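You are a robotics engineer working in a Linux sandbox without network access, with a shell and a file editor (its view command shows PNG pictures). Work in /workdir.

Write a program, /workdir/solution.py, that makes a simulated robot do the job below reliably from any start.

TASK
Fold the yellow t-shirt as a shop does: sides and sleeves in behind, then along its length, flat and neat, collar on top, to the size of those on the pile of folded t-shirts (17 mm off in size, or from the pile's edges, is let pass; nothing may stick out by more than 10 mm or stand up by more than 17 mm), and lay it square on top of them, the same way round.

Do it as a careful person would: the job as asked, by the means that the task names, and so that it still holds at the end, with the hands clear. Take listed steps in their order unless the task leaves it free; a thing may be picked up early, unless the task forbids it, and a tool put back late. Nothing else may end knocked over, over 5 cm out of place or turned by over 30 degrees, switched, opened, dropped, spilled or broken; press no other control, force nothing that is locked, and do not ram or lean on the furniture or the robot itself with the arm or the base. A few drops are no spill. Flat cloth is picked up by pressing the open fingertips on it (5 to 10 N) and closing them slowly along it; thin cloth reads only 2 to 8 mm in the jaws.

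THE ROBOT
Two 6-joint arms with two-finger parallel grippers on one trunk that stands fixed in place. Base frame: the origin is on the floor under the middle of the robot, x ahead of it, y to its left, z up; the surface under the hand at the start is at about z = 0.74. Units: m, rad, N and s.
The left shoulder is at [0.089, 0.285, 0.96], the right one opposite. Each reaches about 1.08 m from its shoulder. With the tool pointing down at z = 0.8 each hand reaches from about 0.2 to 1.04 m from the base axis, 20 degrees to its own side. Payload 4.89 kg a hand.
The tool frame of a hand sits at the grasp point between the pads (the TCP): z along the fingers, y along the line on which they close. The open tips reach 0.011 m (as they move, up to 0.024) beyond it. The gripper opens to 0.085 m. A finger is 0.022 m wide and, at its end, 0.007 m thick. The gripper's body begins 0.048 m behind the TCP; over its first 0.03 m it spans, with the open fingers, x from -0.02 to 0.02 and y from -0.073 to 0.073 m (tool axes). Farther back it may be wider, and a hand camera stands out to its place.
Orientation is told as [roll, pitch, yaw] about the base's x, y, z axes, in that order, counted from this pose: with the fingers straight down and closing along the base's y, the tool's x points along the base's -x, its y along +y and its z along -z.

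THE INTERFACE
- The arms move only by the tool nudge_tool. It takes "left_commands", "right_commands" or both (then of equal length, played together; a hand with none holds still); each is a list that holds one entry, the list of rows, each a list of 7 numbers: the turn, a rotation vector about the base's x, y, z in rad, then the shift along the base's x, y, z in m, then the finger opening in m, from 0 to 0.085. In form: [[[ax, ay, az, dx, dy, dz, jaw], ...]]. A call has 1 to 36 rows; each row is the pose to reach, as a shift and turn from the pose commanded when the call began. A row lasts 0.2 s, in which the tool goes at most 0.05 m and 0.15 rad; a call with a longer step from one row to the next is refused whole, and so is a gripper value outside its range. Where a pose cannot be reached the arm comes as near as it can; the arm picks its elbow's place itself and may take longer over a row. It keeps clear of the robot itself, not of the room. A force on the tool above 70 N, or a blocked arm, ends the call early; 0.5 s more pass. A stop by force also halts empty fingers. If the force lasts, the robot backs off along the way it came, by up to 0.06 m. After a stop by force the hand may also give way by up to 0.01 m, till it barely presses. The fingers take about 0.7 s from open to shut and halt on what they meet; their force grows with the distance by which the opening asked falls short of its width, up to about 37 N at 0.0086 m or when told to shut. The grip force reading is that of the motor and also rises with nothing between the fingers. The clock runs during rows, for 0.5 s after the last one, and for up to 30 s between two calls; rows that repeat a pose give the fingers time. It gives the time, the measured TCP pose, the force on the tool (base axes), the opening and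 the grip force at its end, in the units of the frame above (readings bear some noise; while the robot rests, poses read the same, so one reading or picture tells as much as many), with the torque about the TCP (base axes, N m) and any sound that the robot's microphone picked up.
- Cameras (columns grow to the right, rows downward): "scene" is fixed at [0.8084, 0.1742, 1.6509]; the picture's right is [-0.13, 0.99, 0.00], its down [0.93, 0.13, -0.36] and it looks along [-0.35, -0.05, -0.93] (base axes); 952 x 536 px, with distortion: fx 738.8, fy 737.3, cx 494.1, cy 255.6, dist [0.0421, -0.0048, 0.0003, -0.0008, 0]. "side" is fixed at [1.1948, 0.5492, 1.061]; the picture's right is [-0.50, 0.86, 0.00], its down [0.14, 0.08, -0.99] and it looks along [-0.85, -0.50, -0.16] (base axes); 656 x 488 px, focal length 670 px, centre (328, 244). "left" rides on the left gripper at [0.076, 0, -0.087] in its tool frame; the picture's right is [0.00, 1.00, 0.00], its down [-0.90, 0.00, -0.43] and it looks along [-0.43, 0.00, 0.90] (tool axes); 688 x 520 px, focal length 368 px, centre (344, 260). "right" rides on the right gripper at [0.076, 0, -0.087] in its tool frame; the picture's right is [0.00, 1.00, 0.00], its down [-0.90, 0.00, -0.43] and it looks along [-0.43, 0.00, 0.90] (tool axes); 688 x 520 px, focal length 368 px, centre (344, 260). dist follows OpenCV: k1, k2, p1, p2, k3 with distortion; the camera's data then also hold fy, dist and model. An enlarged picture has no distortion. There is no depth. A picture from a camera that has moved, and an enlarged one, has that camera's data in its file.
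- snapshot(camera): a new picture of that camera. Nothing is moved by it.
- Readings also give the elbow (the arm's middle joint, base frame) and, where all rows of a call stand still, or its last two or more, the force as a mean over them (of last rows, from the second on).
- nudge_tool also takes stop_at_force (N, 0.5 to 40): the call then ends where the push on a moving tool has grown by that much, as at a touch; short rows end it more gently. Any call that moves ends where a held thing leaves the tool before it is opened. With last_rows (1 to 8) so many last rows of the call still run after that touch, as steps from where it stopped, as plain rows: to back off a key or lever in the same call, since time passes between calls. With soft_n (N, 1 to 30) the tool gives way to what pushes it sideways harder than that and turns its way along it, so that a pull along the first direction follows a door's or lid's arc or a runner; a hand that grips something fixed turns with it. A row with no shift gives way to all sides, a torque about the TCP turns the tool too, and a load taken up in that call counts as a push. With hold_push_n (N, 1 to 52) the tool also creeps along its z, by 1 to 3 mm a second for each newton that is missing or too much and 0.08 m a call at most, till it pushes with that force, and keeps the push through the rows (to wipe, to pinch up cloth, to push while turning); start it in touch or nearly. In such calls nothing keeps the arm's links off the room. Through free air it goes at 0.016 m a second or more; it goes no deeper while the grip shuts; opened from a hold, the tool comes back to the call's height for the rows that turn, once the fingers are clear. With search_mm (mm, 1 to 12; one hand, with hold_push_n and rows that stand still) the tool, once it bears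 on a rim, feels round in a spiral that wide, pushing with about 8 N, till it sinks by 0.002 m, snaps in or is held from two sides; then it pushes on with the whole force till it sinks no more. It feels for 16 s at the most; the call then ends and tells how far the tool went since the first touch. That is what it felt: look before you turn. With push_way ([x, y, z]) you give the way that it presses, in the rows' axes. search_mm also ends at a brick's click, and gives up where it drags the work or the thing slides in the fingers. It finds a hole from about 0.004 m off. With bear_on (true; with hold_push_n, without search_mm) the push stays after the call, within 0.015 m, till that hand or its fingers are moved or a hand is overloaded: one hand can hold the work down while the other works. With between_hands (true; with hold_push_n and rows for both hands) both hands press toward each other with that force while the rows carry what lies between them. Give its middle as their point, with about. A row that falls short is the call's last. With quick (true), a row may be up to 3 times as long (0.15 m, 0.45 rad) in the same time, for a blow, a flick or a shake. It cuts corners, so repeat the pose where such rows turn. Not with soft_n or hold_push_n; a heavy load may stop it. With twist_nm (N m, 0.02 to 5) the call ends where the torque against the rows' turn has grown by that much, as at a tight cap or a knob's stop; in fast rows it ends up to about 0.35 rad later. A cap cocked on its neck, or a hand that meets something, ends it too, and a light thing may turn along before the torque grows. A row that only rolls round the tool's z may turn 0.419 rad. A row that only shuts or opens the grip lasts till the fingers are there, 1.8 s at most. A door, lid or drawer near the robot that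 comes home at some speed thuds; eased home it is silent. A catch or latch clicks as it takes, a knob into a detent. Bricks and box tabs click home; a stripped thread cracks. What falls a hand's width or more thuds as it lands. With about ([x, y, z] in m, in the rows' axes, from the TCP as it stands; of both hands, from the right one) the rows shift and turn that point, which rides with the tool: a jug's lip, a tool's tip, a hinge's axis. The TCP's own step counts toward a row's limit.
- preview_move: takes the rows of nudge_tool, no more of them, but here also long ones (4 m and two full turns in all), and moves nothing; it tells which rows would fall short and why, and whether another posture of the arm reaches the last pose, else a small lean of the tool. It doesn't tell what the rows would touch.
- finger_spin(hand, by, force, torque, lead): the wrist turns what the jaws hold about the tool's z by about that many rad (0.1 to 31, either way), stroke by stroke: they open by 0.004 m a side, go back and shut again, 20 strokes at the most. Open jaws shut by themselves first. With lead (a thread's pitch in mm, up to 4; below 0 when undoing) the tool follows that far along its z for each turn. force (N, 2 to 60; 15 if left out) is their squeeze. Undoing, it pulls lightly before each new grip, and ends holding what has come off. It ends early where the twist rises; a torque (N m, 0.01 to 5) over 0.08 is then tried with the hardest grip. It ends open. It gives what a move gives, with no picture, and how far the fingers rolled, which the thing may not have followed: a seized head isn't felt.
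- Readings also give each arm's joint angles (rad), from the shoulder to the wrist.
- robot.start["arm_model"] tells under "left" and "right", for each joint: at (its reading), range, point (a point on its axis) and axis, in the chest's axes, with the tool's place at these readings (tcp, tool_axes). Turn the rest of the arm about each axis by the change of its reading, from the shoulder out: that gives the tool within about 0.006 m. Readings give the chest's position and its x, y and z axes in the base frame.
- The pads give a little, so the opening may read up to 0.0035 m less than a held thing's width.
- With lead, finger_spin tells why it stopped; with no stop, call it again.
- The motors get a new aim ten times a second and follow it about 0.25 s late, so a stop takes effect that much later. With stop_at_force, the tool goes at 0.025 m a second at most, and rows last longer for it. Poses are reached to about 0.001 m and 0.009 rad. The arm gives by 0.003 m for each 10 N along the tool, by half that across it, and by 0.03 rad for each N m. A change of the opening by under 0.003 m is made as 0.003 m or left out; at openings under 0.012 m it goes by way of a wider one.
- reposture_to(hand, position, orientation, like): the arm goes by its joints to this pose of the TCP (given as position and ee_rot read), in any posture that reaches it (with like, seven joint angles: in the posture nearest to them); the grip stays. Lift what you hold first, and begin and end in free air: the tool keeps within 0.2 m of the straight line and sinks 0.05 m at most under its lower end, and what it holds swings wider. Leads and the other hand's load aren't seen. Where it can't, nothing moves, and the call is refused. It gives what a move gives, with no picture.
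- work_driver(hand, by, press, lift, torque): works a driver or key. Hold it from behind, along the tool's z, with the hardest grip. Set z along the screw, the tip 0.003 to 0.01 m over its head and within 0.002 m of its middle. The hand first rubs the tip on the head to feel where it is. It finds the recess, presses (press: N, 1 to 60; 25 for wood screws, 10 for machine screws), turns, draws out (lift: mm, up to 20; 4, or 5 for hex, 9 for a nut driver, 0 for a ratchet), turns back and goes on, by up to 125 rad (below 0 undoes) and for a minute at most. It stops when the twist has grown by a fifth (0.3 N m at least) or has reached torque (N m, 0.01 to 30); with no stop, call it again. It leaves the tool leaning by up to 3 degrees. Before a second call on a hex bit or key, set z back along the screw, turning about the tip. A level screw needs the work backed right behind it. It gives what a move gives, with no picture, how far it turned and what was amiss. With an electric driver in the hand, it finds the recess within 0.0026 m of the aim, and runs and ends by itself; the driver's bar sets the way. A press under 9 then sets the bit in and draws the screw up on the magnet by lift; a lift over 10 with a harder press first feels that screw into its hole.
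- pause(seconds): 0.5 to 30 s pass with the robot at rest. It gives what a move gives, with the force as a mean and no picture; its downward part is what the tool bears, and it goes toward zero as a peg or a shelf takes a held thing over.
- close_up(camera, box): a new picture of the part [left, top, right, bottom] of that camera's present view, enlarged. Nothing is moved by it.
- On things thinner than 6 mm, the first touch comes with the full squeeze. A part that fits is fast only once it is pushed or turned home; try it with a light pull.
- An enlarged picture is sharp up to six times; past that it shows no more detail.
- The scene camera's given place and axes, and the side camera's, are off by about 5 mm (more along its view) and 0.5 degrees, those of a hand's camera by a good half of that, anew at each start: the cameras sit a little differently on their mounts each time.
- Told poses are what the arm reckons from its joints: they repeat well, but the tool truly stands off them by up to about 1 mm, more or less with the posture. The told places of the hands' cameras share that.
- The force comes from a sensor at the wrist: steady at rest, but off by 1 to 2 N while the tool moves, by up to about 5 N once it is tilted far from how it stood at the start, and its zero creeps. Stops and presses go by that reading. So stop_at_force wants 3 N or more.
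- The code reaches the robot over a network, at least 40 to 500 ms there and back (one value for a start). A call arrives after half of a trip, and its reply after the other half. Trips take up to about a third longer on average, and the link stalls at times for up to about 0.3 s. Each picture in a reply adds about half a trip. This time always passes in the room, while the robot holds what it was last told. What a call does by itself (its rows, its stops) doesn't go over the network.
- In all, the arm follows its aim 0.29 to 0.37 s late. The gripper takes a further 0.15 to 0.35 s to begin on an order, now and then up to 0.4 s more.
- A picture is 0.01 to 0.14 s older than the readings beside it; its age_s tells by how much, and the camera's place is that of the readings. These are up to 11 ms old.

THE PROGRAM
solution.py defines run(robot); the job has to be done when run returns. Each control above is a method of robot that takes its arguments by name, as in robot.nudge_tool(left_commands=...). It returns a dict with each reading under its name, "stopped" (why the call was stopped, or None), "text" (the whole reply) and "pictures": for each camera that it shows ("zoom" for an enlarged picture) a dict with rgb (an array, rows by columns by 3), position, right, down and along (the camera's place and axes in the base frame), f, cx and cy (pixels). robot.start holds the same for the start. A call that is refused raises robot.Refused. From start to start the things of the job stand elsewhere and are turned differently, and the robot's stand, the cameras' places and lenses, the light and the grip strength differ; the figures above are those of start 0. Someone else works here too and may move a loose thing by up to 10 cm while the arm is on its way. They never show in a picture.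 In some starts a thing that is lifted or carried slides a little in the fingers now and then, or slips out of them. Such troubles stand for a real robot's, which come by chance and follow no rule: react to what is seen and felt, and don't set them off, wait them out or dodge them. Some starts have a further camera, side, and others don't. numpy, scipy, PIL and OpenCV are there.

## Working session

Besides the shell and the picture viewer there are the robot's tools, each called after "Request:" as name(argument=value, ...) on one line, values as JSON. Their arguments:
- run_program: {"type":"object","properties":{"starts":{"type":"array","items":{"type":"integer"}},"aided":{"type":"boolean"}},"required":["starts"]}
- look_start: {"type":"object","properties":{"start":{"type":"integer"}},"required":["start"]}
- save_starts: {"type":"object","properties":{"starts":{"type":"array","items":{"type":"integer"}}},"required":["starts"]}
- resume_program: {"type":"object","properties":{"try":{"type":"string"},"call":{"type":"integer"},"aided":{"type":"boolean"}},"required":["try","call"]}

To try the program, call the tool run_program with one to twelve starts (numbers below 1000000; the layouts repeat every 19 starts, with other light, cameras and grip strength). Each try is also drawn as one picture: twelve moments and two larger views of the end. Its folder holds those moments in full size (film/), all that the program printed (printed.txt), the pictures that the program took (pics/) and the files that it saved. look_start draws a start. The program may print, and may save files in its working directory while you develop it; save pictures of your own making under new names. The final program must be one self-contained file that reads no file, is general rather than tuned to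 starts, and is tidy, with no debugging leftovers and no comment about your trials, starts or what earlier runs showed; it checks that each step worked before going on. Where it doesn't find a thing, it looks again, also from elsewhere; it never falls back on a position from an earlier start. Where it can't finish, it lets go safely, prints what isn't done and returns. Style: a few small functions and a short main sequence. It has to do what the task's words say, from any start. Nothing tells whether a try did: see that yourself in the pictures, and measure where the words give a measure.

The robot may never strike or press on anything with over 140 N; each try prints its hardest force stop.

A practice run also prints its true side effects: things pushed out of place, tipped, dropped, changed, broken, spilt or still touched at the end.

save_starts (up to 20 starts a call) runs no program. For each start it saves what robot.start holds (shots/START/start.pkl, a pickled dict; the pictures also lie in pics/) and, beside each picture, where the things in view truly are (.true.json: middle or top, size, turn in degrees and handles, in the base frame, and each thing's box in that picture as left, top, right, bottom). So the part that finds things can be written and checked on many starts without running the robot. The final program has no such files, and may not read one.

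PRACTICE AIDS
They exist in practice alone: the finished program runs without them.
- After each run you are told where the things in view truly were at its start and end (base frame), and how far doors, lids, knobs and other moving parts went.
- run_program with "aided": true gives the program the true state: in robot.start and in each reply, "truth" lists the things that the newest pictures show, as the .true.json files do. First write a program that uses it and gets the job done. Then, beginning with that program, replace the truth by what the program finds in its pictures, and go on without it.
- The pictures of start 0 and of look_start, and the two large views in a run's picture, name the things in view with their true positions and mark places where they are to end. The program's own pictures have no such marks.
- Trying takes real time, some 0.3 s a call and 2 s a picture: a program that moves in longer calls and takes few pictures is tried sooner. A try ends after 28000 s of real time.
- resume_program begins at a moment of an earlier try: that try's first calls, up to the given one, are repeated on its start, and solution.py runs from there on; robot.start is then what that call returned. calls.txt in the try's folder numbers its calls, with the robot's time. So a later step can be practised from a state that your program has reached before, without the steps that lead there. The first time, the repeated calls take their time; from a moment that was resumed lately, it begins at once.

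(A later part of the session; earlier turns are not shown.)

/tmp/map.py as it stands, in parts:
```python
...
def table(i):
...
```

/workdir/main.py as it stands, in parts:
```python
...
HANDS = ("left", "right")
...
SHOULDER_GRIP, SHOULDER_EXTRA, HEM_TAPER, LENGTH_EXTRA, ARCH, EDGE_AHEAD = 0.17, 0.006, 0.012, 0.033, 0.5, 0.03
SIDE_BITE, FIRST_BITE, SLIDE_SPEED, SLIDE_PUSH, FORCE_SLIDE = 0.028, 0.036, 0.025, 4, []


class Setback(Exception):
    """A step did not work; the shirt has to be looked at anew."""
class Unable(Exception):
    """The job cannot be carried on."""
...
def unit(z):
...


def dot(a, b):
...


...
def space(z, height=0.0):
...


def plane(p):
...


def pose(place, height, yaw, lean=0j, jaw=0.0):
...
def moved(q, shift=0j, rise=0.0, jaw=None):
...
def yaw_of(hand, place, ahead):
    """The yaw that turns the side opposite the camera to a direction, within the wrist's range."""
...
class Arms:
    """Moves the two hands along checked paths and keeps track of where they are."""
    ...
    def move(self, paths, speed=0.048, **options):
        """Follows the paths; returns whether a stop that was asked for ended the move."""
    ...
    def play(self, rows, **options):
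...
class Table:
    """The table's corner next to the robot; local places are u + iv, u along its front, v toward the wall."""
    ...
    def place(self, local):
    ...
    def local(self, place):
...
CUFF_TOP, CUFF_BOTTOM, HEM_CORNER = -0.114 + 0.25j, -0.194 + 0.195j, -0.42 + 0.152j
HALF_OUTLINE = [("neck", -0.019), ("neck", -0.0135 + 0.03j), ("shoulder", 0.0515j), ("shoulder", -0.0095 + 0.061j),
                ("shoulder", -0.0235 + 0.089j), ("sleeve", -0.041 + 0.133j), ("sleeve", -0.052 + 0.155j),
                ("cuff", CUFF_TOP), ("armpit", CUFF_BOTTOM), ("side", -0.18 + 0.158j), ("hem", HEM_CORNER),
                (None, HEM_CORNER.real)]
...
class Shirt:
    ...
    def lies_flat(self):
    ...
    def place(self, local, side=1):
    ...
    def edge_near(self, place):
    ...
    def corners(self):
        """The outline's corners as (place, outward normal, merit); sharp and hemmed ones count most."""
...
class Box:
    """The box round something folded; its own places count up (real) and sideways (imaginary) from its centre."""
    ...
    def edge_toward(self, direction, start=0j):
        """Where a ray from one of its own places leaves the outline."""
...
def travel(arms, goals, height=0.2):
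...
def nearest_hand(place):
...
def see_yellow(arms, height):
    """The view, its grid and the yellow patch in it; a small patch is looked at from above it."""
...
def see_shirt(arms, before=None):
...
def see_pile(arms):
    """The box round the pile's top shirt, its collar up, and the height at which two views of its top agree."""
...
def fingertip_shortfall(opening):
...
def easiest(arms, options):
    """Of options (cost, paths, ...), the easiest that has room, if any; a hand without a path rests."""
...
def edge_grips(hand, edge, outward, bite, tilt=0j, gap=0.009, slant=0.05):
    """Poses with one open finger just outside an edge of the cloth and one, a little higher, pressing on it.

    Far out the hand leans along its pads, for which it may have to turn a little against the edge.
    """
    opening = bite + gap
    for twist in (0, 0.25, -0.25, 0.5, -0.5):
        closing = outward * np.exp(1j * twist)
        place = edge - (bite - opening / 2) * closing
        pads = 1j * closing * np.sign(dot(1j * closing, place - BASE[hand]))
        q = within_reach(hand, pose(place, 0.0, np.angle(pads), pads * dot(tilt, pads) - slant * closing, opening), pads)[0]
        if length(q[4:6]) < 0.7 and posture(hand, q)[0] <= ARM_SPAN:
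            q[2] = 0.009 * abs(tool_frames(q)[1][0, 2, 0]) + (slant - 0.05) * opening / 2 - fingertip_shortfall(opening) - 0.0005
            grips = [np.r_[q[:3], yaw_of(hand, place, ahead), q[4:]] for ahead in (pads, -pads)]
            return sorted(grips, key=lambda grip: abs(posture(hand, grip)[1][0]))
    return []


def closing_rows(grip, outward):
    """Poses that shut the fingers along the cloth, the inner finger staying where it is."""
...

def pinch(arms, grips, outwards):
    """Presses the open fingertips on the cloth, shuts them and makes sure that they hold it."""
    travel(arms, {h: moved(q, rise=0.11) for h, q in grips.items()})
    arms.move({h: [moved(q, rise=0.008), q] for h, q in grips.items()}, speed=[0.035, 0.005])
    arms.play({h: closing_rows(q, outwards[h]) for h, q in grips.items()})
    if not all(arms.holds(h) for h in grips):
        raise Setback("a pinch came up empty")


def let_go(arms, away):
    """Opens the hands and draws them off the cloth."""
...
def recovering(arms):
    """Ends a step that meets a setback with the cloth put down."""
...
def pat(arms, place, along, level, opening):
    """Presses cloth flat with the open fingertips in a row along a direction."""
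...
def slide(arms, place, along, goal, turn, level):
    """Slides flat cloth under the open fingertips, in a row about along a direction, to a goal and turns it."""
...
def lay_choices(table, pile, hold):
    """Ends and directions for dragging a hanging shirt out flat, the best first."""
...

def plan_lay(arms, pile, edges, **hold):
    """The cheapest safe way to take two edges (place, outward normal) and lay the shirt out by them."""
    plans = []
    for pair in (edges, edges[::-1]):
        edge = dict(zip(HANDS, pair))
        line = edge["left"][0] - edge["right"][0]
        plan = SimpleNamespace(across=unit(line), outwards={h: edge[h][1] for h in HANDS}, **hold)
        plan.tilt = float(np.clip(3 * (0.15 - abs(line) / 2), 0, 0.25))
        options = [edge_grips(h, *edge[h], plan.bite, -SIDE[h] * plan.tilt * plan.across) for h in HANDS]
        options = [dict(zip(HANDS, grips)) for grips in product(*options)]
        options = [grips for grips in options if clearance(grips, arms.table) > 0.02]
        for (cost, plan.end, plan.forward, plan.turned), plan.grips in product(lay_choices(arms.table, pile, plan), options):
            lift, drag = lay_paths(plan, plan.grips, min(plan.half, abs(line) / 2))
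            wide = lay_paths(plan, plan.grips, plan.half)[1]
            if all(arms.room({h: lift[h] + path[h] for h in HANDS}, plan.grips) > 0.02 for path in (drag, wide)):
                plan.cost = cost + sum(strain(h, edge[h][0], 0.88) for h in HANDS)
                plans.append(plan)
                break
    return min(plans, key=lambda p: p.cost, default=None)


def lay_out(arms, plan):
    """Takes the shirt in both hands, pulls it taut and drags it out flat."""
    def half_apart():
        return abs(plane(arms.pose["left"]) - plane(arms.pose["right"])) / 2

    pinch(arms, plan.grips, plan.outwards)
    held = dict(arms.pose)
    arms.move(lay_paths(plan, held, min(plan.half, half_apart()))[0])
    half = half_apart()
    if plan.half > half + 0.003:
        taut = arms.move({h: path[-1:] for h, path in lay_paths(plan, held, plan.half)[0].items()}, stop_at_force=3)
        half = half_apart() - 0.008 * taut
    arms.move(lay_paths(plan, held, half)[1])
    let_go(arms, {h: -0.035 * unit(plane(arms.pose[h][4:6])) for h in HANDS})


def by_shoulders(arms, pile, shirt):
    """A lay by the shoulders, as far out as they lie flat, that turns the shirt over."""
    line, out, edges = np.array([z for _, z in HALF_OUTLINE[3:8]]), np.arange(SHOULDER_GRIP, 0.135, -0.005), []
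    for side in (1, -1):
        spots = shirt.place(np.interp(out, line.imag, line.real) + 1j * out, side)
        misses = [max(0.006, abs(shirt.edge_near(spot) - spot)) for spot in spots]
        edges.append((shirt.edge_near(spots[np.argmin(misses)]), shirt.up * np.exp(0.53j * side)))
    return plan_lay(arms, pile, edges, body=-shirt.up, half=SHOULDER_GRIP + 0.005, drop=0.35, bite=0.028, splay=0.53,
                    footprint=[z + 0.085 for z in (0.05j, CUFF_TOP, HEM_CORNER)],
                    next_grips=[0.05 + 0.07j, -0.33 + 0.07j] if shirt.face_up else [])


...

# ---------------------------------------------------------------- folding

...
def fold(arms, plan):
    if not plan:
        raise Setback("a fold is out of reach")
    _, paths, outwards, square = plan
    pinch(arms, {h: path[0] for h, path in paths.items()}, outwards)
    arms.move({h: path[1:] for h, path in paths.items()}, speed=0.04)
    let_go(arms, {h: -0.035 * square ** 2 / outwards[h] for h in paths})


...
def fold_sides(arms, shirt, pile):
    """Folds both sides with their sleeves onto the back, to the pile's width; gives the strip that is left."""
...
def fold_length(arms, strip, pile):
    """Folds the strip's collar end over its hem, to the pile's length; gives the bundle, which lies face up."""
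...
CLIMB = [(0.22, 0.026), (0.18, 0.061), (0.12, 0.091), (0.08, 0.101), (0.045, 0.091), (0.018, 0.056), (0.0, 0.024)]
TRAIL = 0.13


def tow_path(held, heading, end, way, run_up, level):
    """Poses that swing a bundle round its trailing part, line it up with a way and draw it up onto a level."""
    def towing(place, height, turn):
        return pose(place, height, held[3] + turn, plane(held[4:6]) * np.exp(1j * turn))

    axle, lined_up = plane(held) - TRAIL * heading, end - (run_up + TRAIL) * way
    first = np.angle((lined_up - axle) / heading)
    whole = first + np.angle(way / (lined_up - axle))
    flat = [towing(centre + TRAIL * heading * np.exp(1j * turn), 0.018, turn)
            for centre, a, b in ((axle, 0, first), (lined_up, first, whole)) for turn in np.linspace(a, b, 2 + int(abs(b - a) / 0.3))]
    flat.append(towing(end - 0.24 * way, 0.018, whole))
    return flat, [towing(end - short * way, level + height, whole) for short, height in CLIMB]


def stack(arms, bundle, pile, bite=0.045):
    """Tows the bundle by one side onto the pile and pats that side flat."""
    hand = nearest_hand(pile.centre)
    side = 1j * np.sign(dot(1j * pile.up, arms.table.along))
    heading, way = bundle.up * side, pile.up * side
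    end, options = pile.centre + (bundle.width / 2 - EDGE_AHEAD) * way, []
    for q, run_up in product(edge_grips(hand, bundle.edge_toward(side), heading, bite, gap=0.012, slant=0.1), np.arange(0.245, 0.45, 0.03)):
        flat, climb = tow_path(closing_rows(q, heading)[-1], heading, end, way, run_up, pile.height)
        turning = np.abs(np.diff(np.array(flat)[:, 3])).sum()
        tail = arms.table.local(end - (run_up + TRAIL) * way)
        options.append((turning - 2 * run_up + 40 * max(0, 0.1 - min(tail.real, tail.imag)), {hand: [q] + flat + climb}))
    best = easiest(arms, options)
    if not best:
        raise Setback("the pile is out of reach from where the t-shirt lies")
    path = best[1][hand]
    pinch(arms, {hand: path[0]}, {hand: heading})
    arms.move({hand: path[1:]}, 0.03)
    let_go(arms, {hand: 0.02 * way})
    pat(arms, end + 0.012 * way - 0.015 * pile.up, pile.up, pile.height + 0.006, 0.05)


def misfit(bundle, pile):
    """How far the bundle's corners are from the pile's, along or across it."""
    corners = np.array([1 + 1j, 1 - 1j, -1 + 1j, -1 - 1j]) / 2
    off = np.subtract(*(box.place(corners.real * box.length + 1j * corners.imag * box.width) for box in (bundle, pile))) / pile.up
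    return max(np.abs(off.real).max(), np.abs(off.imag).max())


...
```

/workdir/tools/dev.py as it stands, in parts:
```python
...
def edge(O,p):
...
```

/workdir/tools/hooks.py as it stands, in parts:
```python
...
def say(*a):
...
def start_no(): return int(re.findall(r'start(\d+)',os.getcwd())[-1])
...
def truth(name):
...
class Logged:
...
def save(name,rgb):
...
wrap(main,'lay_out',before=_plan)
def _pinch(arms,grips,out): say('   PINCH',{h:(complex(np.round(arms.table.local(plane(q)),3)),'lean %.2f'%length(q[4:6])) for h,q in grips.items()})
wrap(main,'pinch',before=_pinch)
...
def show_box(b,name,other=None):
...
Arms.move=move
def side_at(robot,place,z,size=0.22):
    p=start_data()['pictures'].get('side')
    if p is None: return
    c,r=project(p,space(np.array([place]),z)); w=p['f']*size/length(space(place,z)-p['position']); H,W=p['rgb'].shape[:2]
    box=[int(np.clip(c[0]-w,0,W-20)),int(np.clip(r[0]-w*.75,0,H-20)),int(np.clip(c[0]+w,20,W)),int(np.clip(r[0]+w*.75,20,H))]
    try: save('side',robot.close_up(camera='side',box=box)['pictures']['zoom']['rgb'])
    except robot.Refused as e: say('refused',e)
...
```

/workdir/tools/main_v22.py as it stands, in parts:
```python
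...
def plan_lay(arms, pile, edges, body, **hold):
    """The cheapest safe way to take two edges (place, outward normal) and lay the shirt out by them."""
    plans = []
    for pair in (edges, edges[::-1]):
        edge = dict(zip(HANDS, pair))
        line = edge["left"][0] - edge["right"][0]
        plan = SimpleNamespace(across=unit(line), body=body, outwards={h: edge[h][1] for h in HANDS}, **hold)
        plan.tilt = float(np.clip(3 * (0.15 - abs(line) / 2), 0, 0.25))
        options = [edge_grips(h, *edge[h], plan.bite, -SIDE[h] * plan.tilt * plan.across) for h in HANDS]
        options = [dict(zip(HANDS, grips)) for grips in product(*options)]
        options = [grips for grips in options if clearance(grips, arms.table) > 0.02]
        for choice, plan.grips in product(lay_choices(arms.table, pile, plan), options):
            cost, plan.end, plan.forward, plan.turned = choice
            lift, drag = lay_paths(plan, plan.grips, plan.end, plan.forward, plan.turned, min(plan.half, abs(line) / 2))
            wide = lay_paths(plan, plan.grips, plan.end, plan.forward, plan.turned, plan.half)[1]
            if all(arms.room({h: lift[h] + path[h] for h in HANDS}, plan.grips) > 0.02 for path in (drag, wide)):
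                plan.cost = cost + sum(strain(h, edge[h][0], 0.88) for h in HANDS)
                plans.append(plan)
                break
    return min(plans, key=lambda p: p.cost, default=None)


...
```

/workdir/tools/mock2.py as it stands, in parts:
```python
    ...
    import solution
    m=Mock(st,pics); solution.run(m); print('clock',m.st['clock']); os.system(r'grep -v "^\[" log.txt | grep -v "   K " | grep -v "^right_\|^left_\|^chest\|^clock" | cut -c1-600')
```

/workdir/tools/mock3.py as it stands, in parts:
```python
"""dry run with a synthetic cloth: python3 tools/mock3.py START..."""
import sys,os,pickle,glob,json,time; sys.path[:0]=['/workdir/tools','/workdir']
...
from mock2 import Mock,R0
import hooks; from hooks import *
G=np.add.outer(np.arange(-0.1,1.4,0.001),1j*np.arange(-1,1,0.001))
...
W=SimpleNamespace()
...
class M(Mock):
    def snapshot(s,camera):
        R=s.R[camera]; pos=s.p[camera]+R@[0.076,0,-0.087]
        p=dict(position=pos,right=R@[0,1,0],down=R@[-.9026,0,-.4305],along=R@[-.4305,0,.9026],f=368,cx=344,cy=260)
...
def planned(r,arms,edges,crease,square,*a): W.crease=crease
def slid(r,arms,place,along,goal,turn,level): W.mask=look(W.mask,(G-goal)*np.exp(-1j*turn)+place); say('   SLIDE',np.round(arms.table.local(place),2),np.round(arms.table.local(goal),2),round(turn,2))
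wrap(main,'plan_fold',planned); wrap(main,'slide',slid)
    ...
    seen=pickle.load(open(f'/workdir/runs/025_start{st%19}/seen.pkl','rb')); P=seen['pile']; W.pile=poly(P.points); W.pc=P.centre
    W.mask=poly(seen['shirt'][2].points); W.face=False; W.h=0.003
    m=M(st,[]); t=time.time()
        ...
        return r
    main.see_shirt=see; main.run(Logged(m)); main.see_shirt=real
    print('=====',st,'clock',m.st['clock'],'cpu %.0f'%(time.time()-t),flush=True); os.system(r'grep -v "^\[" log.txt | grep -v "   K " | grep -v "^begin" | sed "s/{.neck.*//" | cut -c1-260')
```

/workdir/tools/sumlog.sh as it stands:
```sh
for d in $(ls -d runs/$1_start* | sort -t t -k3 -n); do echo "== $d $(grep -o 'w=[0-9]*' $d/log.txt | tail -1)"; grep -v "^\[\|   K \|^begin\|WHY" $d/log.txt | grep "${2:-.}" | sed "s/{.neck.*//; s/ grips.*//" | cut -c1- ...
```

```bash
cd /workdir; python3 - <<'EOF'
s=open('main.py').read()
# pinch takes ready-made closing rows
s=s.replace('''def pinch(arms, grips, outwards):
    """Presses the open fingertips on the cloth, shuts them and makes sure that they hold it."""
    travel(arms, {h: moved(q, rise=0.11) for h, q in grips.items()})
    arms.move({h: [moved(q, rise=0.008), q] for h, q in grips.items()}, speed=[0.035, 0.005])
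    arms.play({h: closing_rows(q, outwards[h]) for h, q in grips.items()})
''','''def scooping_rows(hand, edge, outward, ahead, bite):
    """Poses that shut the fingers on a thick edge, the outer one scraping the table, the inner one standing on the cloth."""
    rows = []
    for jaw in (bite + 0.014, bite + 0.004, bite - 0.006, 0.026, 0.019, 0.013, 0, 0):
        opening = max(jaw, 0.008)
        tilt = np.arcsin(SCOOP / (opening + 0.007)) if SCOOP < 0.1 else SCOOP
        closing, fingers = space(-outward * np.cos(tilt), np.sin(tilt)), space(-outward * np.sin(tilt), -np.cos(tilt))
        if SCOOP < 0.1:
            tip = space(edge - bite * outward, SCOOP - 0.002) + fingertip_shortfall(opening) * fingers - opening / 2 * closing
        else:
            tip = space(edge + 0.012 * outward, -0.0015) + fingertip_shortfall(opening) * fingers + (opening / 2 + 0.007) * closing
        rows.append(pose(plane(tip), tip[2], yaw_of(hand, edge, ahead), -tilt * outward, jaw))
    return rows


def pinch(arms, grips, closing):
    """Presses the open fingertips on the cloth, shuts them and makes sure that they hold it."""
    travel(arms, {h: moved(q, rise=0.11) for h, q in grips.items()})
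    arms.move({h: [moved(q, rise=0.008), q] for h, q in grips.items()}, speed=[0.035, 0.005])
    arms.play(closing)
''')
s=s.replace("    pinch(arms, plan.grips, plan.outwards)\n","    pinch(arms, plan.grips, {h: closing_rows(plan.grips[h], plan.outwards[h]) for h in HANDS})\n")
s=s.replace("    pinch(arms, {h: path[0] for h, path in paths.items()}, outwards)\n","    pinch(arms, {h: path[0] for h, path in paths.items()}, {h: closing_rows(path[0], outwards[h]) for h, path in paths.items()})\n")
s=s.replace("FORCE_SLIDE = 0.028, 0.036, 0.025, 4, []\n","FORCE_SLIDE = 0.028, 0.036, 0.025, 4, []\nSCOOP, BALANCE = 0.008, -0.015\n")
# lays with repositioning
a=s.index("def by_shoulders("); b=s.index("# ---------------------------------------------------------------- folding")
s=s[:a]+'''def by_shoulders(shirt):
    """A hold on the shoulders, as far out as they lie flat, for a lay that turns the shirt over."""
    line, out, edges = np.array([z for _, z in HALF_OUTLINE[3:8]]), np.arange(SHOULDER_GRIP, 0.135, -0.005), []
    for side in (1, -1):
        spots = shirt.place(np.interp(out, line.imag, line.real) + 1j * out, side)
        misses = [max(0.006, abs(shirt.edge_near(spot) - spot)) for spot in spots]
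        edges.append((shirt.edge_near(spots[np.argmin(misses)]), shirt.up * np.exp(0.53j * side)))
    return edges, dict(half=SHOULDER_GRIP + 0.005, drop=0.35, bite=0.028, splay=0.53,
                       footprint=[z + 0.085 for z in (0.05j, CUFF_TOP, HEM_CORNER)],
                       next_grips=[0.05 + 0.07j, -0.33 + 0.07j] if shirt.face_up else [])


def by_corners(shirt, skip):
    """A hold on two good corners that lie far apart."""
    pairs = sorted(combinations(shirt.corners(), 2), key=lambda ab: -abs(ab[0][0] - ab[1][0]) - ab[0][2] - ab[1][2])
    edges = [corner[:2] for corner in pairs[skip % len(pairs)]]
    return edges, dict(half=0.24, drop=0.34, bite=FIRST_BITE, splay=0.0, footprint=[0.24j, -0.33 + 0.12j], next_grips=[])


def better_place(arms, pile, shirt, edges, hold):
    """The cost, place and turn that would make the shirt easiest to take by a hold."""
    options = []
    for goal, turn in product(arms.table.place(np.array([0.22 + 0.22j, 0.26 + 0.28j])), np.radians(np.arange(-150, 181, 30))):
        spin = np.exp(1j * turn)
        outline = arms.table.local(goal + (shirt.points - shirt.centre) * spin)
        plan = plan_lay(arms, pile, [(goal + (edge - shirt.centre) * spin, outward * spin) for edge, outward in edges], hold)
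        if plan and min(outline.real.min(), outline.imag.min()) > -0.03:
            options.append((plan.cost + 3 + abs(turn), goal, turn))
    return min(options, key=lambda option: option[0], default=(np.inf, None, None))


def spread(arms, pile):
    """Lays the shirt out again and again till it lies flat on its face."""
    stuck = 0
    for _ in range(14):
        with recovering(arms):
            shirt = see_shirt(arms)
            if shirt.lies_flat() and not shirt.face_up:
                return shirt
            edges, hold = by_shoulders(shirt) if shirt.match > 145 and stuck < 2 else by_corners(shirt, stuck // 2)
            plan = plan_lay(arms, pile, edges, hold)
            cost, stuck = plan.cost if plan else np.inf, stuck + 1
            other, goal, turn = better_place(arms, pile, shirt, edges, hold) if cost > 8 else (cost, None, None)
            if other < cost:
                slide(arms, shirt.centre, shirt.up, goal, turn, 0.004)
            elif plan:
                lay_out(arms, plan)
                stuck = 0
    raise Unable("the t-shirt does not come to lie flat")


'''+s[b:]
s=s.replace('''def plan_lay(arms, pile, edges, **hold):
    """The cheapest safe way to take two edges (place, outward normal) and lay the shirt out by them."""
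    plans = []
''','''def plan_lay(arms, pile, edges, hold):
    """The cheapest safe way to take two edges (place, outward normal) and lay the shirt out by them."""
    plans, body = [], -(edges[0][1] + edges[1][1]) if hold["splay"] else None
''')
s=s.replace("plan = SimpleNamespace(across=unit(line), outwards={h: edge[h][1] for h in HANDS}, **hold)","plan = SimpleNamespace(across=unit(line), body=body, outwards={h: edge[h][1] for h in HANDS}, **hold)")
s=s.replace('''        for (cost, plan.end, plan.forward, plan.turned), plan.grips in product(lay_choices(arms.table, pile, plan), options):''','''        choices = lay_choices(arms.table, pile, plan) if options else []
        for (cost, plan.end, plan.forward, plan.turned), plan.grips in product(choices, options):''')
s=s.replace('''    opening = bite + gap
    for twist in''','''    opening = bite + gap
    for twist in''')
a=s.index("def tow_path("); b=s.index("def misfit(")
s=s[:a]+'''def tow_path(held, heading, end, way, run_up, level):
    """Poses that swing a bundle round its trailing part, line it up with a way and draw it up onto a level."""
    def towing(place, height, turn, lean):
        return pose(place, height, held[3] + turn, -lean * heading * np.exp(1j * turn))

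    axle, lined_up = plane(held) - TRAIL * heading, end - (run_up + TRAIL) * way
    first = np.angle((lined_up - axle) / heading)
    whole = first + np.angle(way / (lined_up - axle))
    flat = [towing(centre + TRAIL * heading * np.exp(1j * turn), 0.02, turn, 0.4)
            for centre, a, b in ((axle, 0, first), (lined_up, first, whole)) for turn in np.linspace(a, b, 2 + int(abs(b - a) / 0.3))]
    flat.append(towing(end - 0.24 * way, 0.02, whole, 0.4))
    return flat, [towing(end - short * way, level + height, whole, 0.1 + short) for short, height in CLIMB]


def watch(arms, place, name):
    pass


def stack(arms, bundle, pile, bite=0.04):
    """Tows the bundle by one side onto the pile and pats that side flat."""
    hand = nearest_hand(pile.centre)
    side = 1j * np.sign(dot(1j * pile.up, arms.table.along))
    heading, way = bundle.up * side, pile.up * side
    end, options = pile.place(BALANCE + (bundle.width / 2 - EDGE_AHEAD) * side), []
    for ahead, run_up in product((1j * heading, -1j * heading), np.arange(0.245, 0.45, 0.03)):
        closing = scooping_rows(hand, bundle.edge_toward(side, BALANCE), heading, ahead, bite)
        flat, climb = tow_path(closing[-1], heading, end, way, run_up, pile.height)
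        turning = np.abs(np.diff(np.array(flat)[:, 3])).sum()
        tail = arms.table.local(end - (run_up + TRAIL) * way)
        options.append((turning - 2 * run_up + 40 * max(0, 0.1 - min(tail.real, tail.imag)), {hand: closing[:1] + flat + climb}, closing))
    best = easiest(arms, options)
    if not best:
        raise Setback("the pile is out of reach from where the t-shirt lies")
    path, closing = best[1][hand], best[2]
    pinch(arms, {hand: closing[0]}, {hand: closing[1:]})
    watch(arms, plane(arms.aim[hand]), "pinched")
    arms.move({hand: path[1:-5]}, 0.03)
    watch(arms, plane(arms.aim[hand]), "rising")
    arms.move({hand: path[-5:-3]}, 0.03)
    watch(arms, plane(arms.aim[hand]), "high")
    arms.move({hand: path[-3:]}, 0.03)
    let_go(arms, {hand: 0.02 * way})
    watch(arms, pile.centre, "landed")
    pat(arms, end + 0.005 * way, pile.up, pile.height + 0.006, 0.05)


'''+s[b:]
open('main.py','w').write(s)
s=open('tools/hooks.py').read()
s=s.replace("def _pinch(arms,grips,out)","def _slide(arms,place,along,goal,turn,level): say('   SLIDE',np.round(arms.table.local(place),2),np.round(arms.table.local(goal),2),round(turn,2))\nwrap(main,'slide',before=_slide)\ndef _pinch(arms,grips,out)")
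s=s.replace("def side_at(robot,place,z,size=0.22):","main.watch=lambda arms,place,name:side_at(arms.robot,place,0.79,0.17,name)\ndef side_at(robot,place,z,size=0.22,name='side'):").replace("try: save('side',","try: save('v'+name,")
open('tools/hooks.py','w').write(s)
s=open('tools/mock3.py').read()
s=s.replace("+place); say('   SLIDE',np.round(arms.table.local(place),2),np.round(arms.table.local(goal),2),round(turn,2))","+place); W.print=goal+(W.print-place)*np.exp(1j*turn); W.heap=W.heap and (W.heap[0],goal+(W.heap[1]-place)*np.exp(1j*turn),W.heap[2]); W.cuff=goal+(W.cuff-place)*np.exp(1j*turn)")
s=s.replace("W.face=False; W.h=0.003","W.face=False; W.h=0.003; W.print=0; W.heap=None")
s=s.replace("main.run(Logged(m))","solution.run(m)").replace("import hooks;","import solution, hooks;")
open('tools/mock3.py','w').write(s)
EOF
cat > solution.py <<'EOF'
import sys; sys.path.insert(0,'/workdir/tools')
from hooks import *
def top(arms):
    arms.robot.snapshot(camera='side'); t=truth('yellow'); say('   TOP',round(1000*(t['top_z']-.74)))
def look(arms,up,h,name,other=None):
    b=Box(main.see_yellow(arms,h)[2],up); show_box(b,name,other); return b
def run(robot):
    st=start_no()
    main.SCOOP={2:.008,21:.5,3:.011,13:.65,6:.008}.get(st,.5)
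    if st in (2,3,6): main.SIDE_BITE=.018; main.FIRST_BITE=.026
    if st in (21,13): main.FORCE_SLIDE.append(1)
    robot=Logged(robot)
    arms = Arms(robot, Table([robot.start["pictures"][camera] for camera in ("scene", *HANDS)]))
    with recovering(arms):
        pile = main.see_pile(arms)
        shirt = main.spread(arms, pile)
        strip = main.fold_sides(arms, shirt, pile)
        bundle = main.fold_length(arms, strip, pile)
        main.watch(arms,bundle.centre,'bundle')
        for d in (0.075,0.11,0.145):
            main.pat(arms,bundle.place(bundle.length/2-d),1j*bundle.up,0.008,0.045); top(arms)
        bundle=look(arms,bundle.up,.018,'patted')
        main.watch(arms,bundle.centre,'patted')
        pile = main.see_pile(arms)
        main.stack(arms, bundle, pile)
        for k in range(2):
            b=Box(main.see_yellow(arms, pile.height + 0.025)[2], pile.up); main.misfit(b,pile)
            main.watch(arms,pile.centre,'onpile')
            if k==0: main.slide(arms,b.centre,b.up,pile.centre,np.angle(pile.up/b.up),pile.height+.01)
EOF
python3 tools/mock3.py 2 21 3 13 6 8 2>&1 | grep "=====\|PRINT\|NO\|Error\|RESULT\|PLAN\|SLIDE\|File" | sed 's/grips.*//' | cut -c1-200
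```

```text
  File "/workdir/tools/mock3.py", line 55, in <module>
  File "/workdir/solution.py", line 21, in run
  File "/workdir/solution.py", line 4, in top
  File "/workdir/tools/hooks.py", line 31, in call
  File "/workdir/tools/mock3.py", line 14, in snapshot
KeyError: 'side'
```

```bash
cd /workdir; sed -i "s/    def snapshot(s,camera):/    def snapshot(s,camera):\n        if camera not in HANDS: return dict(s.st)/" tools/mock3.py
python3 tools/mock3.py 2 21 3 13 6 8 2>&1 | grep "=====\|PRINT\|NO\|Error\|RESULT\|PLAN\|SLIDE\|File" | sed 's/grips.*//' | cut -c1-200
```

```text
  File "/workdir/tools/mock3.py", line 56, in <module>
  File "/workdir/solution.py", line 25, in run
  File "/workdir/tools/hooks.py", line 46, in wrapped
  File "/workdir/main.py", line 1018, in stack
  File "/workdir/tools/hooks.py", line 46, in wrapped
  File "/workdir/main.py", line 658, in pinch
  File "/workdir/main.py", line 220, in play
  File "/workdir/tools/hooks.py", line 31, in call
  File "/workdir/tools/mock2.py", line 17, in nudge_tool
AssertionError: (np.float64(0.004607743752925049), np.float64(0.1510193984760079))
```

```bash
cd /workdir; python3 - <<'EOF'
s=open('main.py').read()
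s=s.replace('''    for jaw in (bite + 0.014, bite + 0.004, bite - 0.006, 0.026, 0.019, 0.013, 0, 0):
        opening = max(jaw, 0.008)
''','''    for opening in (bite + 0.014, bite + 0.004, bite - 0.006, 0.026, 0.02, 0.016, 0.0125, 0.0105, 0.009):
        jaw = opening * (opening > 0.012)
''')
open('main.py','w').write(s)
EOF
python3 tools/mock3.py 2 21 3 13 6 8 2>&1 | grep "=====\|PRINT\|NO\|Error\|RESULT\|PLAN\|SLIDE\|File" | sed 's/grips.*//' | cut -c1-200
```

```text
===== 2 clock 205.5 cpu 10
   PLAN cost 0.04 end (0.39+0.29j) forward 25 
   PLAN cost 0.29 end (0.39+0.29j) forward 5 
   NO OPTION of 128
   RESULT off (up,side) mm (-1-0.9j) turn -0.0 misfit 15
   SLIDE (0.64+0.16j) (0.64+0.16j) 0.0
   RESULT off (up,side) mm (-0.4-0.3j) turn 0.1 misfit 14
===== 21 clock 238.3 cpu 10
   PLAN cost 0.04 end (0.39+0.29j) forward 25 
   PLAN cost 0.18 end (0.39+0.29j) forward 5 
   PLAN cost 5.06 end (0.12+0.275j) forward -180 
   SLIDE (0.27+0.27j) (0.27+0.24j) -0.0
   RESULT off (up,side) mm (-0.5-2.4j) turn 0.1 misfit 16
   SLIDE (0.63+0.16j) (0.64+0.16j) -0.0
   RESULT off (up,side) mm (0.2+0.3j) turn -0.1 misfit 16
  File "/workdir/tools/mock3.py", line 56, in <module>
  File "/workdir/solution.py", line 25, in run
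  File "/workdir/tools/hooks.py", line 46, in wrapped
  File "/workdir/main.py", line 1020, in stack
  File "/workdir/tools/hooks.py", line 99, in move
  File "/workdir/main.py", line 206, in move
  File "/workdir/main.py", line 220, in play
  File "/workdir/tools/hooks.py", line 31, in call
  File "/workdir/tools/mock2.py", line 17, in nudge_tool
AssertionError: (np.float64(0.029529002833170795), np.float64(0.3580546244012902))
```

```bash
cd /workdir; python3 - <<'EOF'
s=open('main.py').read()
a=s.index("TRAIL = 0.13"); b=s.index("def misfit(")
s=s[:a]+'''

def watch(arms, place, name):
    pass


def line_up(arms, bundle, pile):
    """Slides the bundle beside the pile, the same way round."""
    side = 1j * np.sign(dot(1j * pile.up, arms.table.along))
    spot = arms.table.local(pile.place(-0.3 * side))
    goal = arms.table.place(complex(spot.real, max(spot.imag, 0.085)))
    for _ in range(3):
        turn = np.angle(pile.up / bundle.up)
        if abs(goal - bundle.centre) + 0.15 * abs(turn) < 0.025:
            break
        slide(arms, bundle.place(BALANCE), bundle.up, goal + BALANCE * pile.up, turn, 0.01)
        bundle = Box(see_yellow(arms, 0.018)[2], pile.up)
    return bundle


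def stack(arms, bundle, pile, bite=0.04):
    """Tows the bundle by one side onto the pile and pats that side flat."""
    hand = nearest_hand(pile.centre)
    side = 1j * np.sign(dot(1j * pile.up, arms.table.along))
    heading, way = bundle.up * side, pile.up * side
    end, options = pile.place(BALANCE + (bundle.width / 2 - EDGE_AHEAD) * side), []
    for ahead in (1j * heading, -1j * heading):
        closing = scooping_rows(hand, bundle.edge_toward(side, BALANCE), heading, ahead, bite)
        climb = [pose(end - short * way, pile.height + height, closing[0][3] + np.angle(way / heading), -(0.1 + short) * way) for short, height in CLIMB]
        options.append((0, {hand: closing + [moved(closing[-1], 0.02 * heading, 0.015)] + climb}))
    best = easiest(arms, options)
    if not best:
        raise Setback("the pile is out of reach from where the t-shirt lies")
    path = best[1][hand]
    pinch(arms, {hand: path[0]}, {hand: path[1:len(closing)]})
    watch(arms, plane(arms.aim[hand]), "pinched")
    arms.move({hand: path[len(closing):-5]}, 0.03)
    watch(arms, plane(arms.aim[hand]), "rising")
    arms.move({hand: path[-5:-3]}, 0.03)
    watch(arms, plane(arms.aim[hand]), "high")
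    arms.move({hand: path[-3:]}, 0.03)
    let_go(arms, {hand: 0.02 * way})
    watch(arms, pile.centre, "landed")
    pat(arms, end + 0.005 * way, pile.up, pile.height + 0.006, 0.05)


'''+s[b:]
s=s.replace("                stack(arms, bundle, pile)\n","                stack(arms, line_up(arms, bundle, pile), pile)\n")
open('main.py','w').write(s)
s=open('solution.py').read()
s=s.replace("        main.stack(arms, bundle, pile)","        bundle=main.line_up(arms,bundle,pile); show_box(bundle,'lined')\n        main.stack(arms, bundle, pile)")
s=s.replace("    robot=Logged(robot)","    else: main.FORCE_SLIDE.clear()\n    robot=Logged(robot)")
open('solution.py','w').write(s)
EOF
python3 tools/mock3.py 2 21 3 13 6 8 2>&1 | grep "=====\|PRINT\|NO\|Error\|RESULT\|PLAN\|SLIDE\|File" | sed 's/grips.*//' | cut -c1-200
```

```text
===== 2 clock 219.4 cpu 10
   PLAN cost 0.04 end (0.39+0.29j) forward 25 
   PLAN cost 0.29 end (0.39+0.29j) forward 5 
   NO OPTION of 128
   SLIDE (0.12+0.27j) (0.34+0.22j) 1.93
   RESULT off (up,side) mm (-0.6-1j) turn -0.0 misfit 14
   SLIDE (0.64+0.16j) (0.64+0.16j) 0.0
   RESULT off (up,side) mm (-0+0.6j) turn 0.1 misfit 14
===== 21 clock 252.0 cpu 10
   PLAN cost 0.04 end (0.39+0.29j) forward 25 
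   PLAN cost 0.18 end (0.39+0.29j) forward 5 
   PLAN cost 5.06 end (0.12+0.275j) forward -180 
   SLIDE (0.27+0.27j) (0.27+0.24j) -0.0
   SLIDE (0.41+0.24j) (0.34+0.22j) -1.29
   RESULT off (up,side) mm (0.3-0.4j) turn -0.1 misfit 16
   SLIDE (0.64+0.16j) (0.64+0.16j) 0.0
   RESULT off (up,side) mm (0.1+0.1j) turn 0.2 misfit 16
===== 3 clock 210.2 cpu 8
   PLAN cost 0.01 end (0.435+0.335j) forward 36 
   PLAN cost 0.36 end (0.405+0.29j) forward 16 
   SLIDE (0.14+0.22j) (0.43+0.15j) 1.67
   RESULT off (up,side) mm (-1.5-1.1j) turn -0.1 misfit 15
   SLIDE (0.72+0.22j) (0.72+0.22j) 0.0
   RESULT off (up,side) mm (-0.2+0.2j) turn 0.2 misfit 14
===== 13 clock 233.8 cpu 12
   PLAN cost 0.05 end (0.39+0.32j) forward 30 
   PLAN cost 0.48 end (0.39+0.29j) forward 10 
   NO OPTION of 64
   NO OPTION of 128
   SLIDE (0.25+0.27j) (0.23+0.24j) 0.17
   SLIDE (0.08+0.24j) (0.38+0.1j) 1.25
   RESULT off (up,side) mm (-2.2-2.7j) turn -0.0 misfit 21
   SLIDE (0.66+0.2j) (0.66+0.21j) 0.0
   RESULT off (up,side) mm (0.2-0.1j) turn 0.0 misfit 19
===== 6 clock 251.1 cpu 15
   PLAN cost 0.11 end (0.21+0.275j) forward 165 
   PLAN cost 0.15 end (0.135+0.29j) forward 170 
   PLAN cost 1.71 end (0.45+0.26j) forward -5 
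   NO OPTION of 128
   NO OPTION of 128
   NO OPTION of 128
   NO OPTION of 128
   NO OPTION of 128
   NO OPTION of 128
   SLIDE (0.3+0.27j) (0.23+0.25j) 0.26
   SLIDE (0.09+0.3j) (0.43+0.27j) 1.36
   RESULT off (up,side) mm (0.1-3.1j) turn 0.0 misfit 19
   SLIDE (0.73+0.24j) (0.73+0.24j) -0.0
   RESULT off (up,side) mm (-0.4+0.1j) turn -0.0 misfit 19
===== 8 clock 266.6 cpu 20
   PLAN cost 1.75 end (0.105+0.26j) forward 165 
   PLAN cost 3.01 end (0.135+0.32j) forward 150 
   SLIDE (0.24+0.26j) (0.22+0.22j) -2.09
   PLAN cost 4.32 end (0.135+0.32j) forward 150 
   NO OPTION of 0
   SLIDE (0.38+0.18j) (0.41+0.19j) -2.32
   RESULT off (up,side) mm (0.7-3.3j) turn 0.1 misfit 14
   SLIDE (0.69+0.27j) (0.69+0.27j) -0.0
   RESULT off (up,side) mm -0.1j turn -0.1 misfit 14
```

Request:
run_program(starts=[2,21,3,13,6,8], aided=true)

```text
start 2: the program ran to its end; ended at 325 s after 161 calls; force stops 0; side effects: none; picture: runs/027_start2/film.png
truly, at the start (base frame, m): yellow t-shirt middle [0.706, 0.119, 0.766], its own corners (two of the hem, then the upper outer ends) [[0.712, 0.101, 0.741], [0.737, 0.163, 0.741], [0.753, 0.202, 0.745], [0.687, 0.022, 0.741]], the middle of its top edge [0.798, 0.189, 0.741], 24% lying open
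truly, at the end (base frame, m): yellow t-shirt middle [0.823, 0.328, 0.794], its own corners (two of the hem, then the upper outer ends) [[0.921, 0.327, 0.799], [0.871, 0.268, 0.793], [0.854, 0.329, 0.795], [0.808, 0.362, 0.797]], the middle of its top edge [0.919, 0.281, 0.784], 28% lying open; folded blue t-shirt middle [0.84, 0.322, 0.771], turned -120.0 degrees; folded green t-shirt middle [0.855, 0.324, 0.75], turned -123.0 degrees

start 21: the program ran to its end; ended at 357 s after 169 calls; force stops 0; side effects: none; picture: runs/027_start21/film.png
truly, at the start (base frame, m): yellow t-shirt middle [0.706, 0.119, 0.766], its own corners (two of the hem, then the upper outer ends) [[0.712, 0.101, 0.741], [0.737, 0.163, 0.741], [0.753, 0.202, 0.745], [0.687, 0.022, 0.741]], the middle of its top edge [0.798, 0.189, 0.741], 24% lying open; folded blue t-shirt middle [0.839, 0.322, 0.771], turned -120.0 degrees; folded green t-shirt middle [0.855, 0.324, 0.75], turned -123.0 degrees
truly, at the end (base frame, m): yellow t-shirt middle [0.822, 0.322, 0.794], its own corners (two of the hem, then the upper outer ends) [[0.88, 0.346, 0.799], [0.843, 0.252, 0.789], [0.853, 0.302, 0.791], [0.857, 0.352, 0.794]], the middle of its top edge [0.924, 0.267, 0.785], 29% lying open; folded blue t-shirt middle [0.841, 0.326, 0.771], turned -120.0 degrees

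start 3: the program ran to its end; ended at 332 s after 161 calls; force stops 0; side effects: none; picture: runs/027_start3/film.png
truly, at the start (base frame, m): yellow t-shirt middle [0.713, 0.102, 0.766], its own corners (two of the hem, then the upper outer ends) [[0.718, 0.084, 0.741], [0.744, 0.146, 0.741], [0.759, 0.185, 0.745], [0.694, 0.005, 0.741]], the middle of its top edge [0.804, 0.171, 0.741], 24% lying open
truly, at the end (base frame, m): yellow t-shirt middle [0.96, 0.326, 0.795], its own corners (two of the hem, then the upper outer ends) [[1.027, 0.306, 0.797], [0.949, 0.24, 0.79], [0.957, 0.303, 0.792], [1.008, 0.357, 0.792]], the middle of its top edge [1.04, 0.265, 0.783], 29% lying open; folded blue t-shirt middle [0.975, 0.315, 0.771], turned -145.0 degrees; folded green t-shirt middle [0.98, 0.306, 0.75], turned -147.0 degrees; cotton reel middle [1.06, 0.487, 0.758], turned 45.0 degrees; needle case middle [1.128, 0.435, 0.768], turned 45.0 degrees; plastic bobbin middle [1.013, 0.539, 0.746], turned 45.0 degrees

start 13: the program ran to its end; ended at 282 s after 127 calls; force stops 0; side effects: none; picture: runs/027_start13/film.png
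truly, at the start (base frame, m): yellow t-shirt middle [0.694, 0.068, 0.766], its own corners (two of the hem, then the upper outer ends) [[0.696, 0.049, 0.741], [0.731, 0.107, 0.741], [0.752, 0.143, 0.745], [0.66, -0.025, 0.741]], the middle of its top edge [0.795, 0.123, 0.741], 24% lying open
truly, at the end (base frame, m): yellow t-shirt middle [0.686, 0.121, 0.754], its own corners (two of the hem, then the upper outer ends) [[0.794, 0.084, 0.748], [0.649, 0.053, 0.75], [0.718, 0.072, 0.753], [0.715, 0.168, 0.765]], the middle of its top edge [0.741, 0.019, 0.742], 29% lying open; folded blue t-shirt middle [0.954, 0.239, 0.771], turned -153.0 degrees; folded green t-shirt middle [0.961, 0.233, 0.75], turned -156.0 degrees; cotton reel middle [1.095, 0.452, 0.758], turned 45.0 degrees; plastic bobbin middle [1.048, 0.503, 0.746], turned 45.0 degrees; needle case middle [1.163, 0.399, 0.768], turned 45.0 degrees

start 6: the program ran to its end; ended at 217 s after 98 calls; force stops 0; side effects: none; picture: runs/027_start6/film.png
truly, at the start (base frame, m): yellow t-shirt middle [0.577, -0.101, 0.766], its own corners (two of the hem, then the upper outer ends) [[0.577, -0.12, 0.741], [0.62, -0.069, 0.741], [0.646, -0.036, 0.745], [0.531, -0.189, 0.741]], the middle of its top edge [0.685, -0.062, 0.741], 24% lying open
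truly, at the end (base frame, m): yellow t-shirt middle [0.605, -0.282, 0.745], its own corners (two of the hem, then the upper outer ends) [[0.394, -0.416, 0.748], [0.391, -0.261, 0.758], [0.713, -0.296, 0.762], [0.687, -0.422, 0.757]], the middle of its top edge [0.799, -0.233, 0.742], 71% lying open

start 8: the program crashed; ended at 276 s after 119 calls; force stops 0; side effects: none; picture: runs/027_start8/film.png
truly, at the start (base frame, m): yellow t-shirt middle [0.655, -0.515, 0.766], its own corners (two of the hem, then the upper outer ends) [[0.657, -0.534, 0.741], [0.695, -0.479, 0.741], [0.719, -0.444, 0.745], [0.616, -0.606, 0.741]], the middle of its top edge [0.76, -0.467, 0.741], 24% lying open
truly, at the end (base frame, m): yellow t-shirt middle [0.509, -0.484, 0.753], its own corners (two of the hem, then the upper outer ends) [[0.666, -0.711, 0.754], [0.633, -0.493, 0.742], [0.392, -0.324, 0.796], [0.503, -0.434, 0.769]], the middle of its top edge [0.527, -0.342, 0.742], 42% lying open; folded blue t-shirt middle [0.971, -0.524, 0.771], turned 167.0 degrees; folded green t-shirt middle [0.97, -0.534, 0.75], turned 164.0 degrees
Traceback (most recent call last):
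  File "solution.py", line 17, in run
    shirt = main.spread(arms, pile)
  File "/workdir/main.py", line 867, in spread
    raise Unable("the t-shirt does not come to lie flat")
main.Unable: the t-shirt does not come to lie flat
```

```bash
cd /workdir; bash tools/sumlog.sh 027 "PLAN\|NO\|BOX\|PRINT\|RESULT\|SLIDE\|TOP"; python3 tools/grid.py 200 '027_start*' 'top*_[sbplo]*.png' 10
```

```text
== runs/027_start2 w=1401
   PLAN cost 0.04 end (0.39+0.29j) forward 25
   PLAN cost 0.33 end (0.375+0.29j) forward -0
   PLAN cost 4.85 end (0.12+0.275j) forward -180
   PLAN cost 0.23 end (0.39+0.29j) forward 10
   BOX strip 0.432 x 0.184 extent [-0.217 -0.103  0.095] top 0.773 local (0.261+0.26j)
   BOX bundle 0.216 x 0.184 extent [-0.11  -0.094  0.098] top 0.785 local (0.107+0.227j)
   TOP 44
   TOP 44
   TOP 44
   BOX patted 0.215 x 0.182 extent [-0.11  -0.093  0.098] top 0.784 local (0.106+0.227j)
   SLIDE (0.12+0.23j) (0.34+0.22j) 2.04
   BOX lined 0.214 x 0.184 extent [-0.109 -0.093  0.099] top 0.785 local (0.345+0.24j)
   BOX onpile 0.213 x 0.196 extent [-0.111 -0.102  0.104] top 0.820 local (0.631+0.153j)
   RESULT off (up,side) mm (-4.3-5.5j) turn 1.0 misfit 17
   SLIDE (0.63+0.15j) (0.64+0.16j) -0.02
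   BOX onpile 0.214 x 0.195 extent [-0.111 -0.101  0.104] top 0.821 local (0.632+0.154j)
   RESULT off (up,side) mm (-3.3-4.3j) turn 0.9 misfit 16
== runs/027_start3 w=1417
   PLAN cost 0.00 end (0.405+0.335j) forward 36
   PLAN cost 0.39 end (0.405+0.29j) forward 16
   PLAN cost 6.97 end (0.105+0.26j) forward -174
   PLAN cost 0.34 end (0.405+0.29j) forward 16
   BOX strip 0.431 x 0.190 extent [-0.221 -0.101  0.097] top 0.783 local (0.276+0.229j)
   BOX bundle 0.222 x 0.196 extent [-0.113 -0.099  0.112] top 0.792 local (0.108+0.178j)
   TOP 52
   TOP 52
   TOP 51
   BOX patted 0.224 x 0.196 extent [-0.114 -0.099  0.11 ] top 0.791 local (0.107+0.178j)
   SLIDE (0.12+0.18j) (0.43+0.15j) 1.86
   BOX lined 0.224 x 0.195 extent [-0.114 -0.099  0.101] top 0.791 local (0.421+0.163j)
   BOX onpile 0.217 x 0.210 extent [-0.11  -0.106  0.122] top 0.829 local (0.708+0.213j)
   RESULT off (up,side) mm (-4-11.5j) turn 2.0 misfit 32
   SLIDE (0.71+0.21j) (0.72+0.22j) -0.03
   BOX onpile 0.220 x 0.210 extent [-0.112 -0.106  0.123] top 0.833 local (0.71+0.215j)
   RESULT off (up,side) mm (-2-8.7j) turn 1.6 misfit 28
== runs/027_start6 w=945
   PLAN cost 0.12 end (0.21+0.275j) forward 165
   PRINT Setback: a hand fell short of its aim
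   PLAN cost 0.21 end (0.135+0.29j) forward 170
   PRINT Setback: a hand fell short of its aim
   PLAN cost 0.29 end (0.21+0.29j) forward 165
   PLAN cost 0.22 end (0.135+0.29j) forward 170
   PRINT Setback: a hand fell short of its aim
   PLAN cost 1.02 end (0.495+0.275j) forward -5
   NO OPTION of 64
   NO OPTION of 2
   PRINT Setback: a fold is out of reach
   NO OPTION of 64
   NO OPTION of 2
   PRINT Setback: a fold is out of reach
   NO OPTION of 64
   NO OPTION of 2
   PRINT Setback: a fold is out of reach
   NO OPTION of 64
   NO OPTION of 2
   PRINT Setback: a fold is out of reach
   PRINT Setback: the sides do not lie folded in
== runs/027_start8 w=1197
   PLAN cost 1.74 end (0.105+0.26j) forward 165
   PRINT Setback: a hand fell short of its aim
   PRINT Setback: a hand fell short of its aim
   SLIDE (0.27+0.23j) (0.22+0.22j) 0.52
   PLAN cost 0.67 end (0.42+0.275j) forward 5
   PLAN cost 1.41 end (0.39+0.275j) forward 10
   PRINT Setback: stopped in row 1 (left hand): the arm was blocked (arm near the other arm); the commanded pose is now the measured one
   PLAN cost 0.38 end (0.165+0.305j) forward 150
   PRINT Setback: a hand fell short of its aim
   PLAN cost 1.12 end (0.135+0.305j) forward 160
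   PRINT Setback: a hand fell short of its aim
   PLAN cost 0.21 end (0.135+0.29j) forward 155
   PRINT Setback: a hand fell short of its aim
   PLAN cost 0.20 end (0.135+0.29j) forward 155
   PRINT Setback: a hand fell short of its aim
   PLAN cost 0.58 end (0.18+0.32j) forward 145
   PRINT Setback: a hand fell short of its aim
   PRINT Setback: a hand fell short of its aim
   PRINT Setback: a hand fell short of its aim
   PRINT Setback: a hand fell short of its aim
   PRINT Setback: a hand fell short of its aim
== runs/027_start13 w=1102
   PLAN cost 0.06 end (0.39+0.32j) forward 30
   PLAN cost 0.54 end (0.39+0.29j) forward 10
   NO OPTION of 64
   BOX strip 0.437 x 0.195 extent [-0.222 -0.104  0.102] top 0.782 local (0.257+0.271j)
   SLIDE (0.24+0.27j) (0.23+0.24j) -0.05
   BOX bundle 0.220 x 0.197 extent [-0.113 -0.101  0.1  ] top 0.791 local (0.084+0.229j)
   TOP 51
   TOP 50
   TOP 50
   BOX patted 0.220 x 0.197 extent [-0.113 -0.1    0.1  ] top 0.790 local (0.085+0.229j)
   SLIDE (0.1+0.23j) (0.38+0.1j) 1.25
   BOX lined 0.224 x 0.200 extent [-0.115 -0.102  0.102] top 0.789 local (0.38+0.114j)
   PRINT Setback: a pinch came up empty
== runs/027_start21 w=1471
   PLAN cost 0.08 end (0.39+0.29j) forward 21
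   PLAN cost 0.39 end (0.375+0.29j) forward 1
   PLAN cost 5.54 end (0.12+0.26j) forward -174
   PLAN cost 0.27 end (0.39+0.29j) forward 6
   BOX strip 0.432 x 0.188 extent [-0.219 -0.099  0.097] top 0.784 local (0.245+0.272j)
   SLIDE (0.23+0.27j) (0.23+0.24j) 0.0
   BOX bundle 0.226 x 0.185 extent [-0.116 -0.096  0.101] top 0.784 local (0.076+0.213j)
   TOP 42
   TOP 37
   TOP 35
   BOX patted 0.226 x 0.186 extent [-0.116 -0.096  0.101] top 0.775 local (0.075+0.213j)
   SLIDE (0.09+0.22j) (0.34+0.23j) 1.98
   BOX lined 0.226 x 0.184 extent [-0.115 -0.094  0.099] top 0.776 local (0.338+0.24j)
   BOX onpile 0.224 x 0.194 extent [-0.115 -0.098  0.098] top 0.818 local (0.618+0.176j)
   RESULT off (up,side) mm (0.2-13.4j) turn -1.0 misfit 24
   SLIDE (0.62+0.18j) (0.63+0.17j) 0.02
   BOX onpile 0.223 x 0.194 extent [-0.115 -0.098  0.099] top 0.818 local (0.624+0.173j)
   RESULT off (up,side) mm (-0.5-7.3j) turn 0.0 misfit 16
```

View /workdir/viz/a.jpg

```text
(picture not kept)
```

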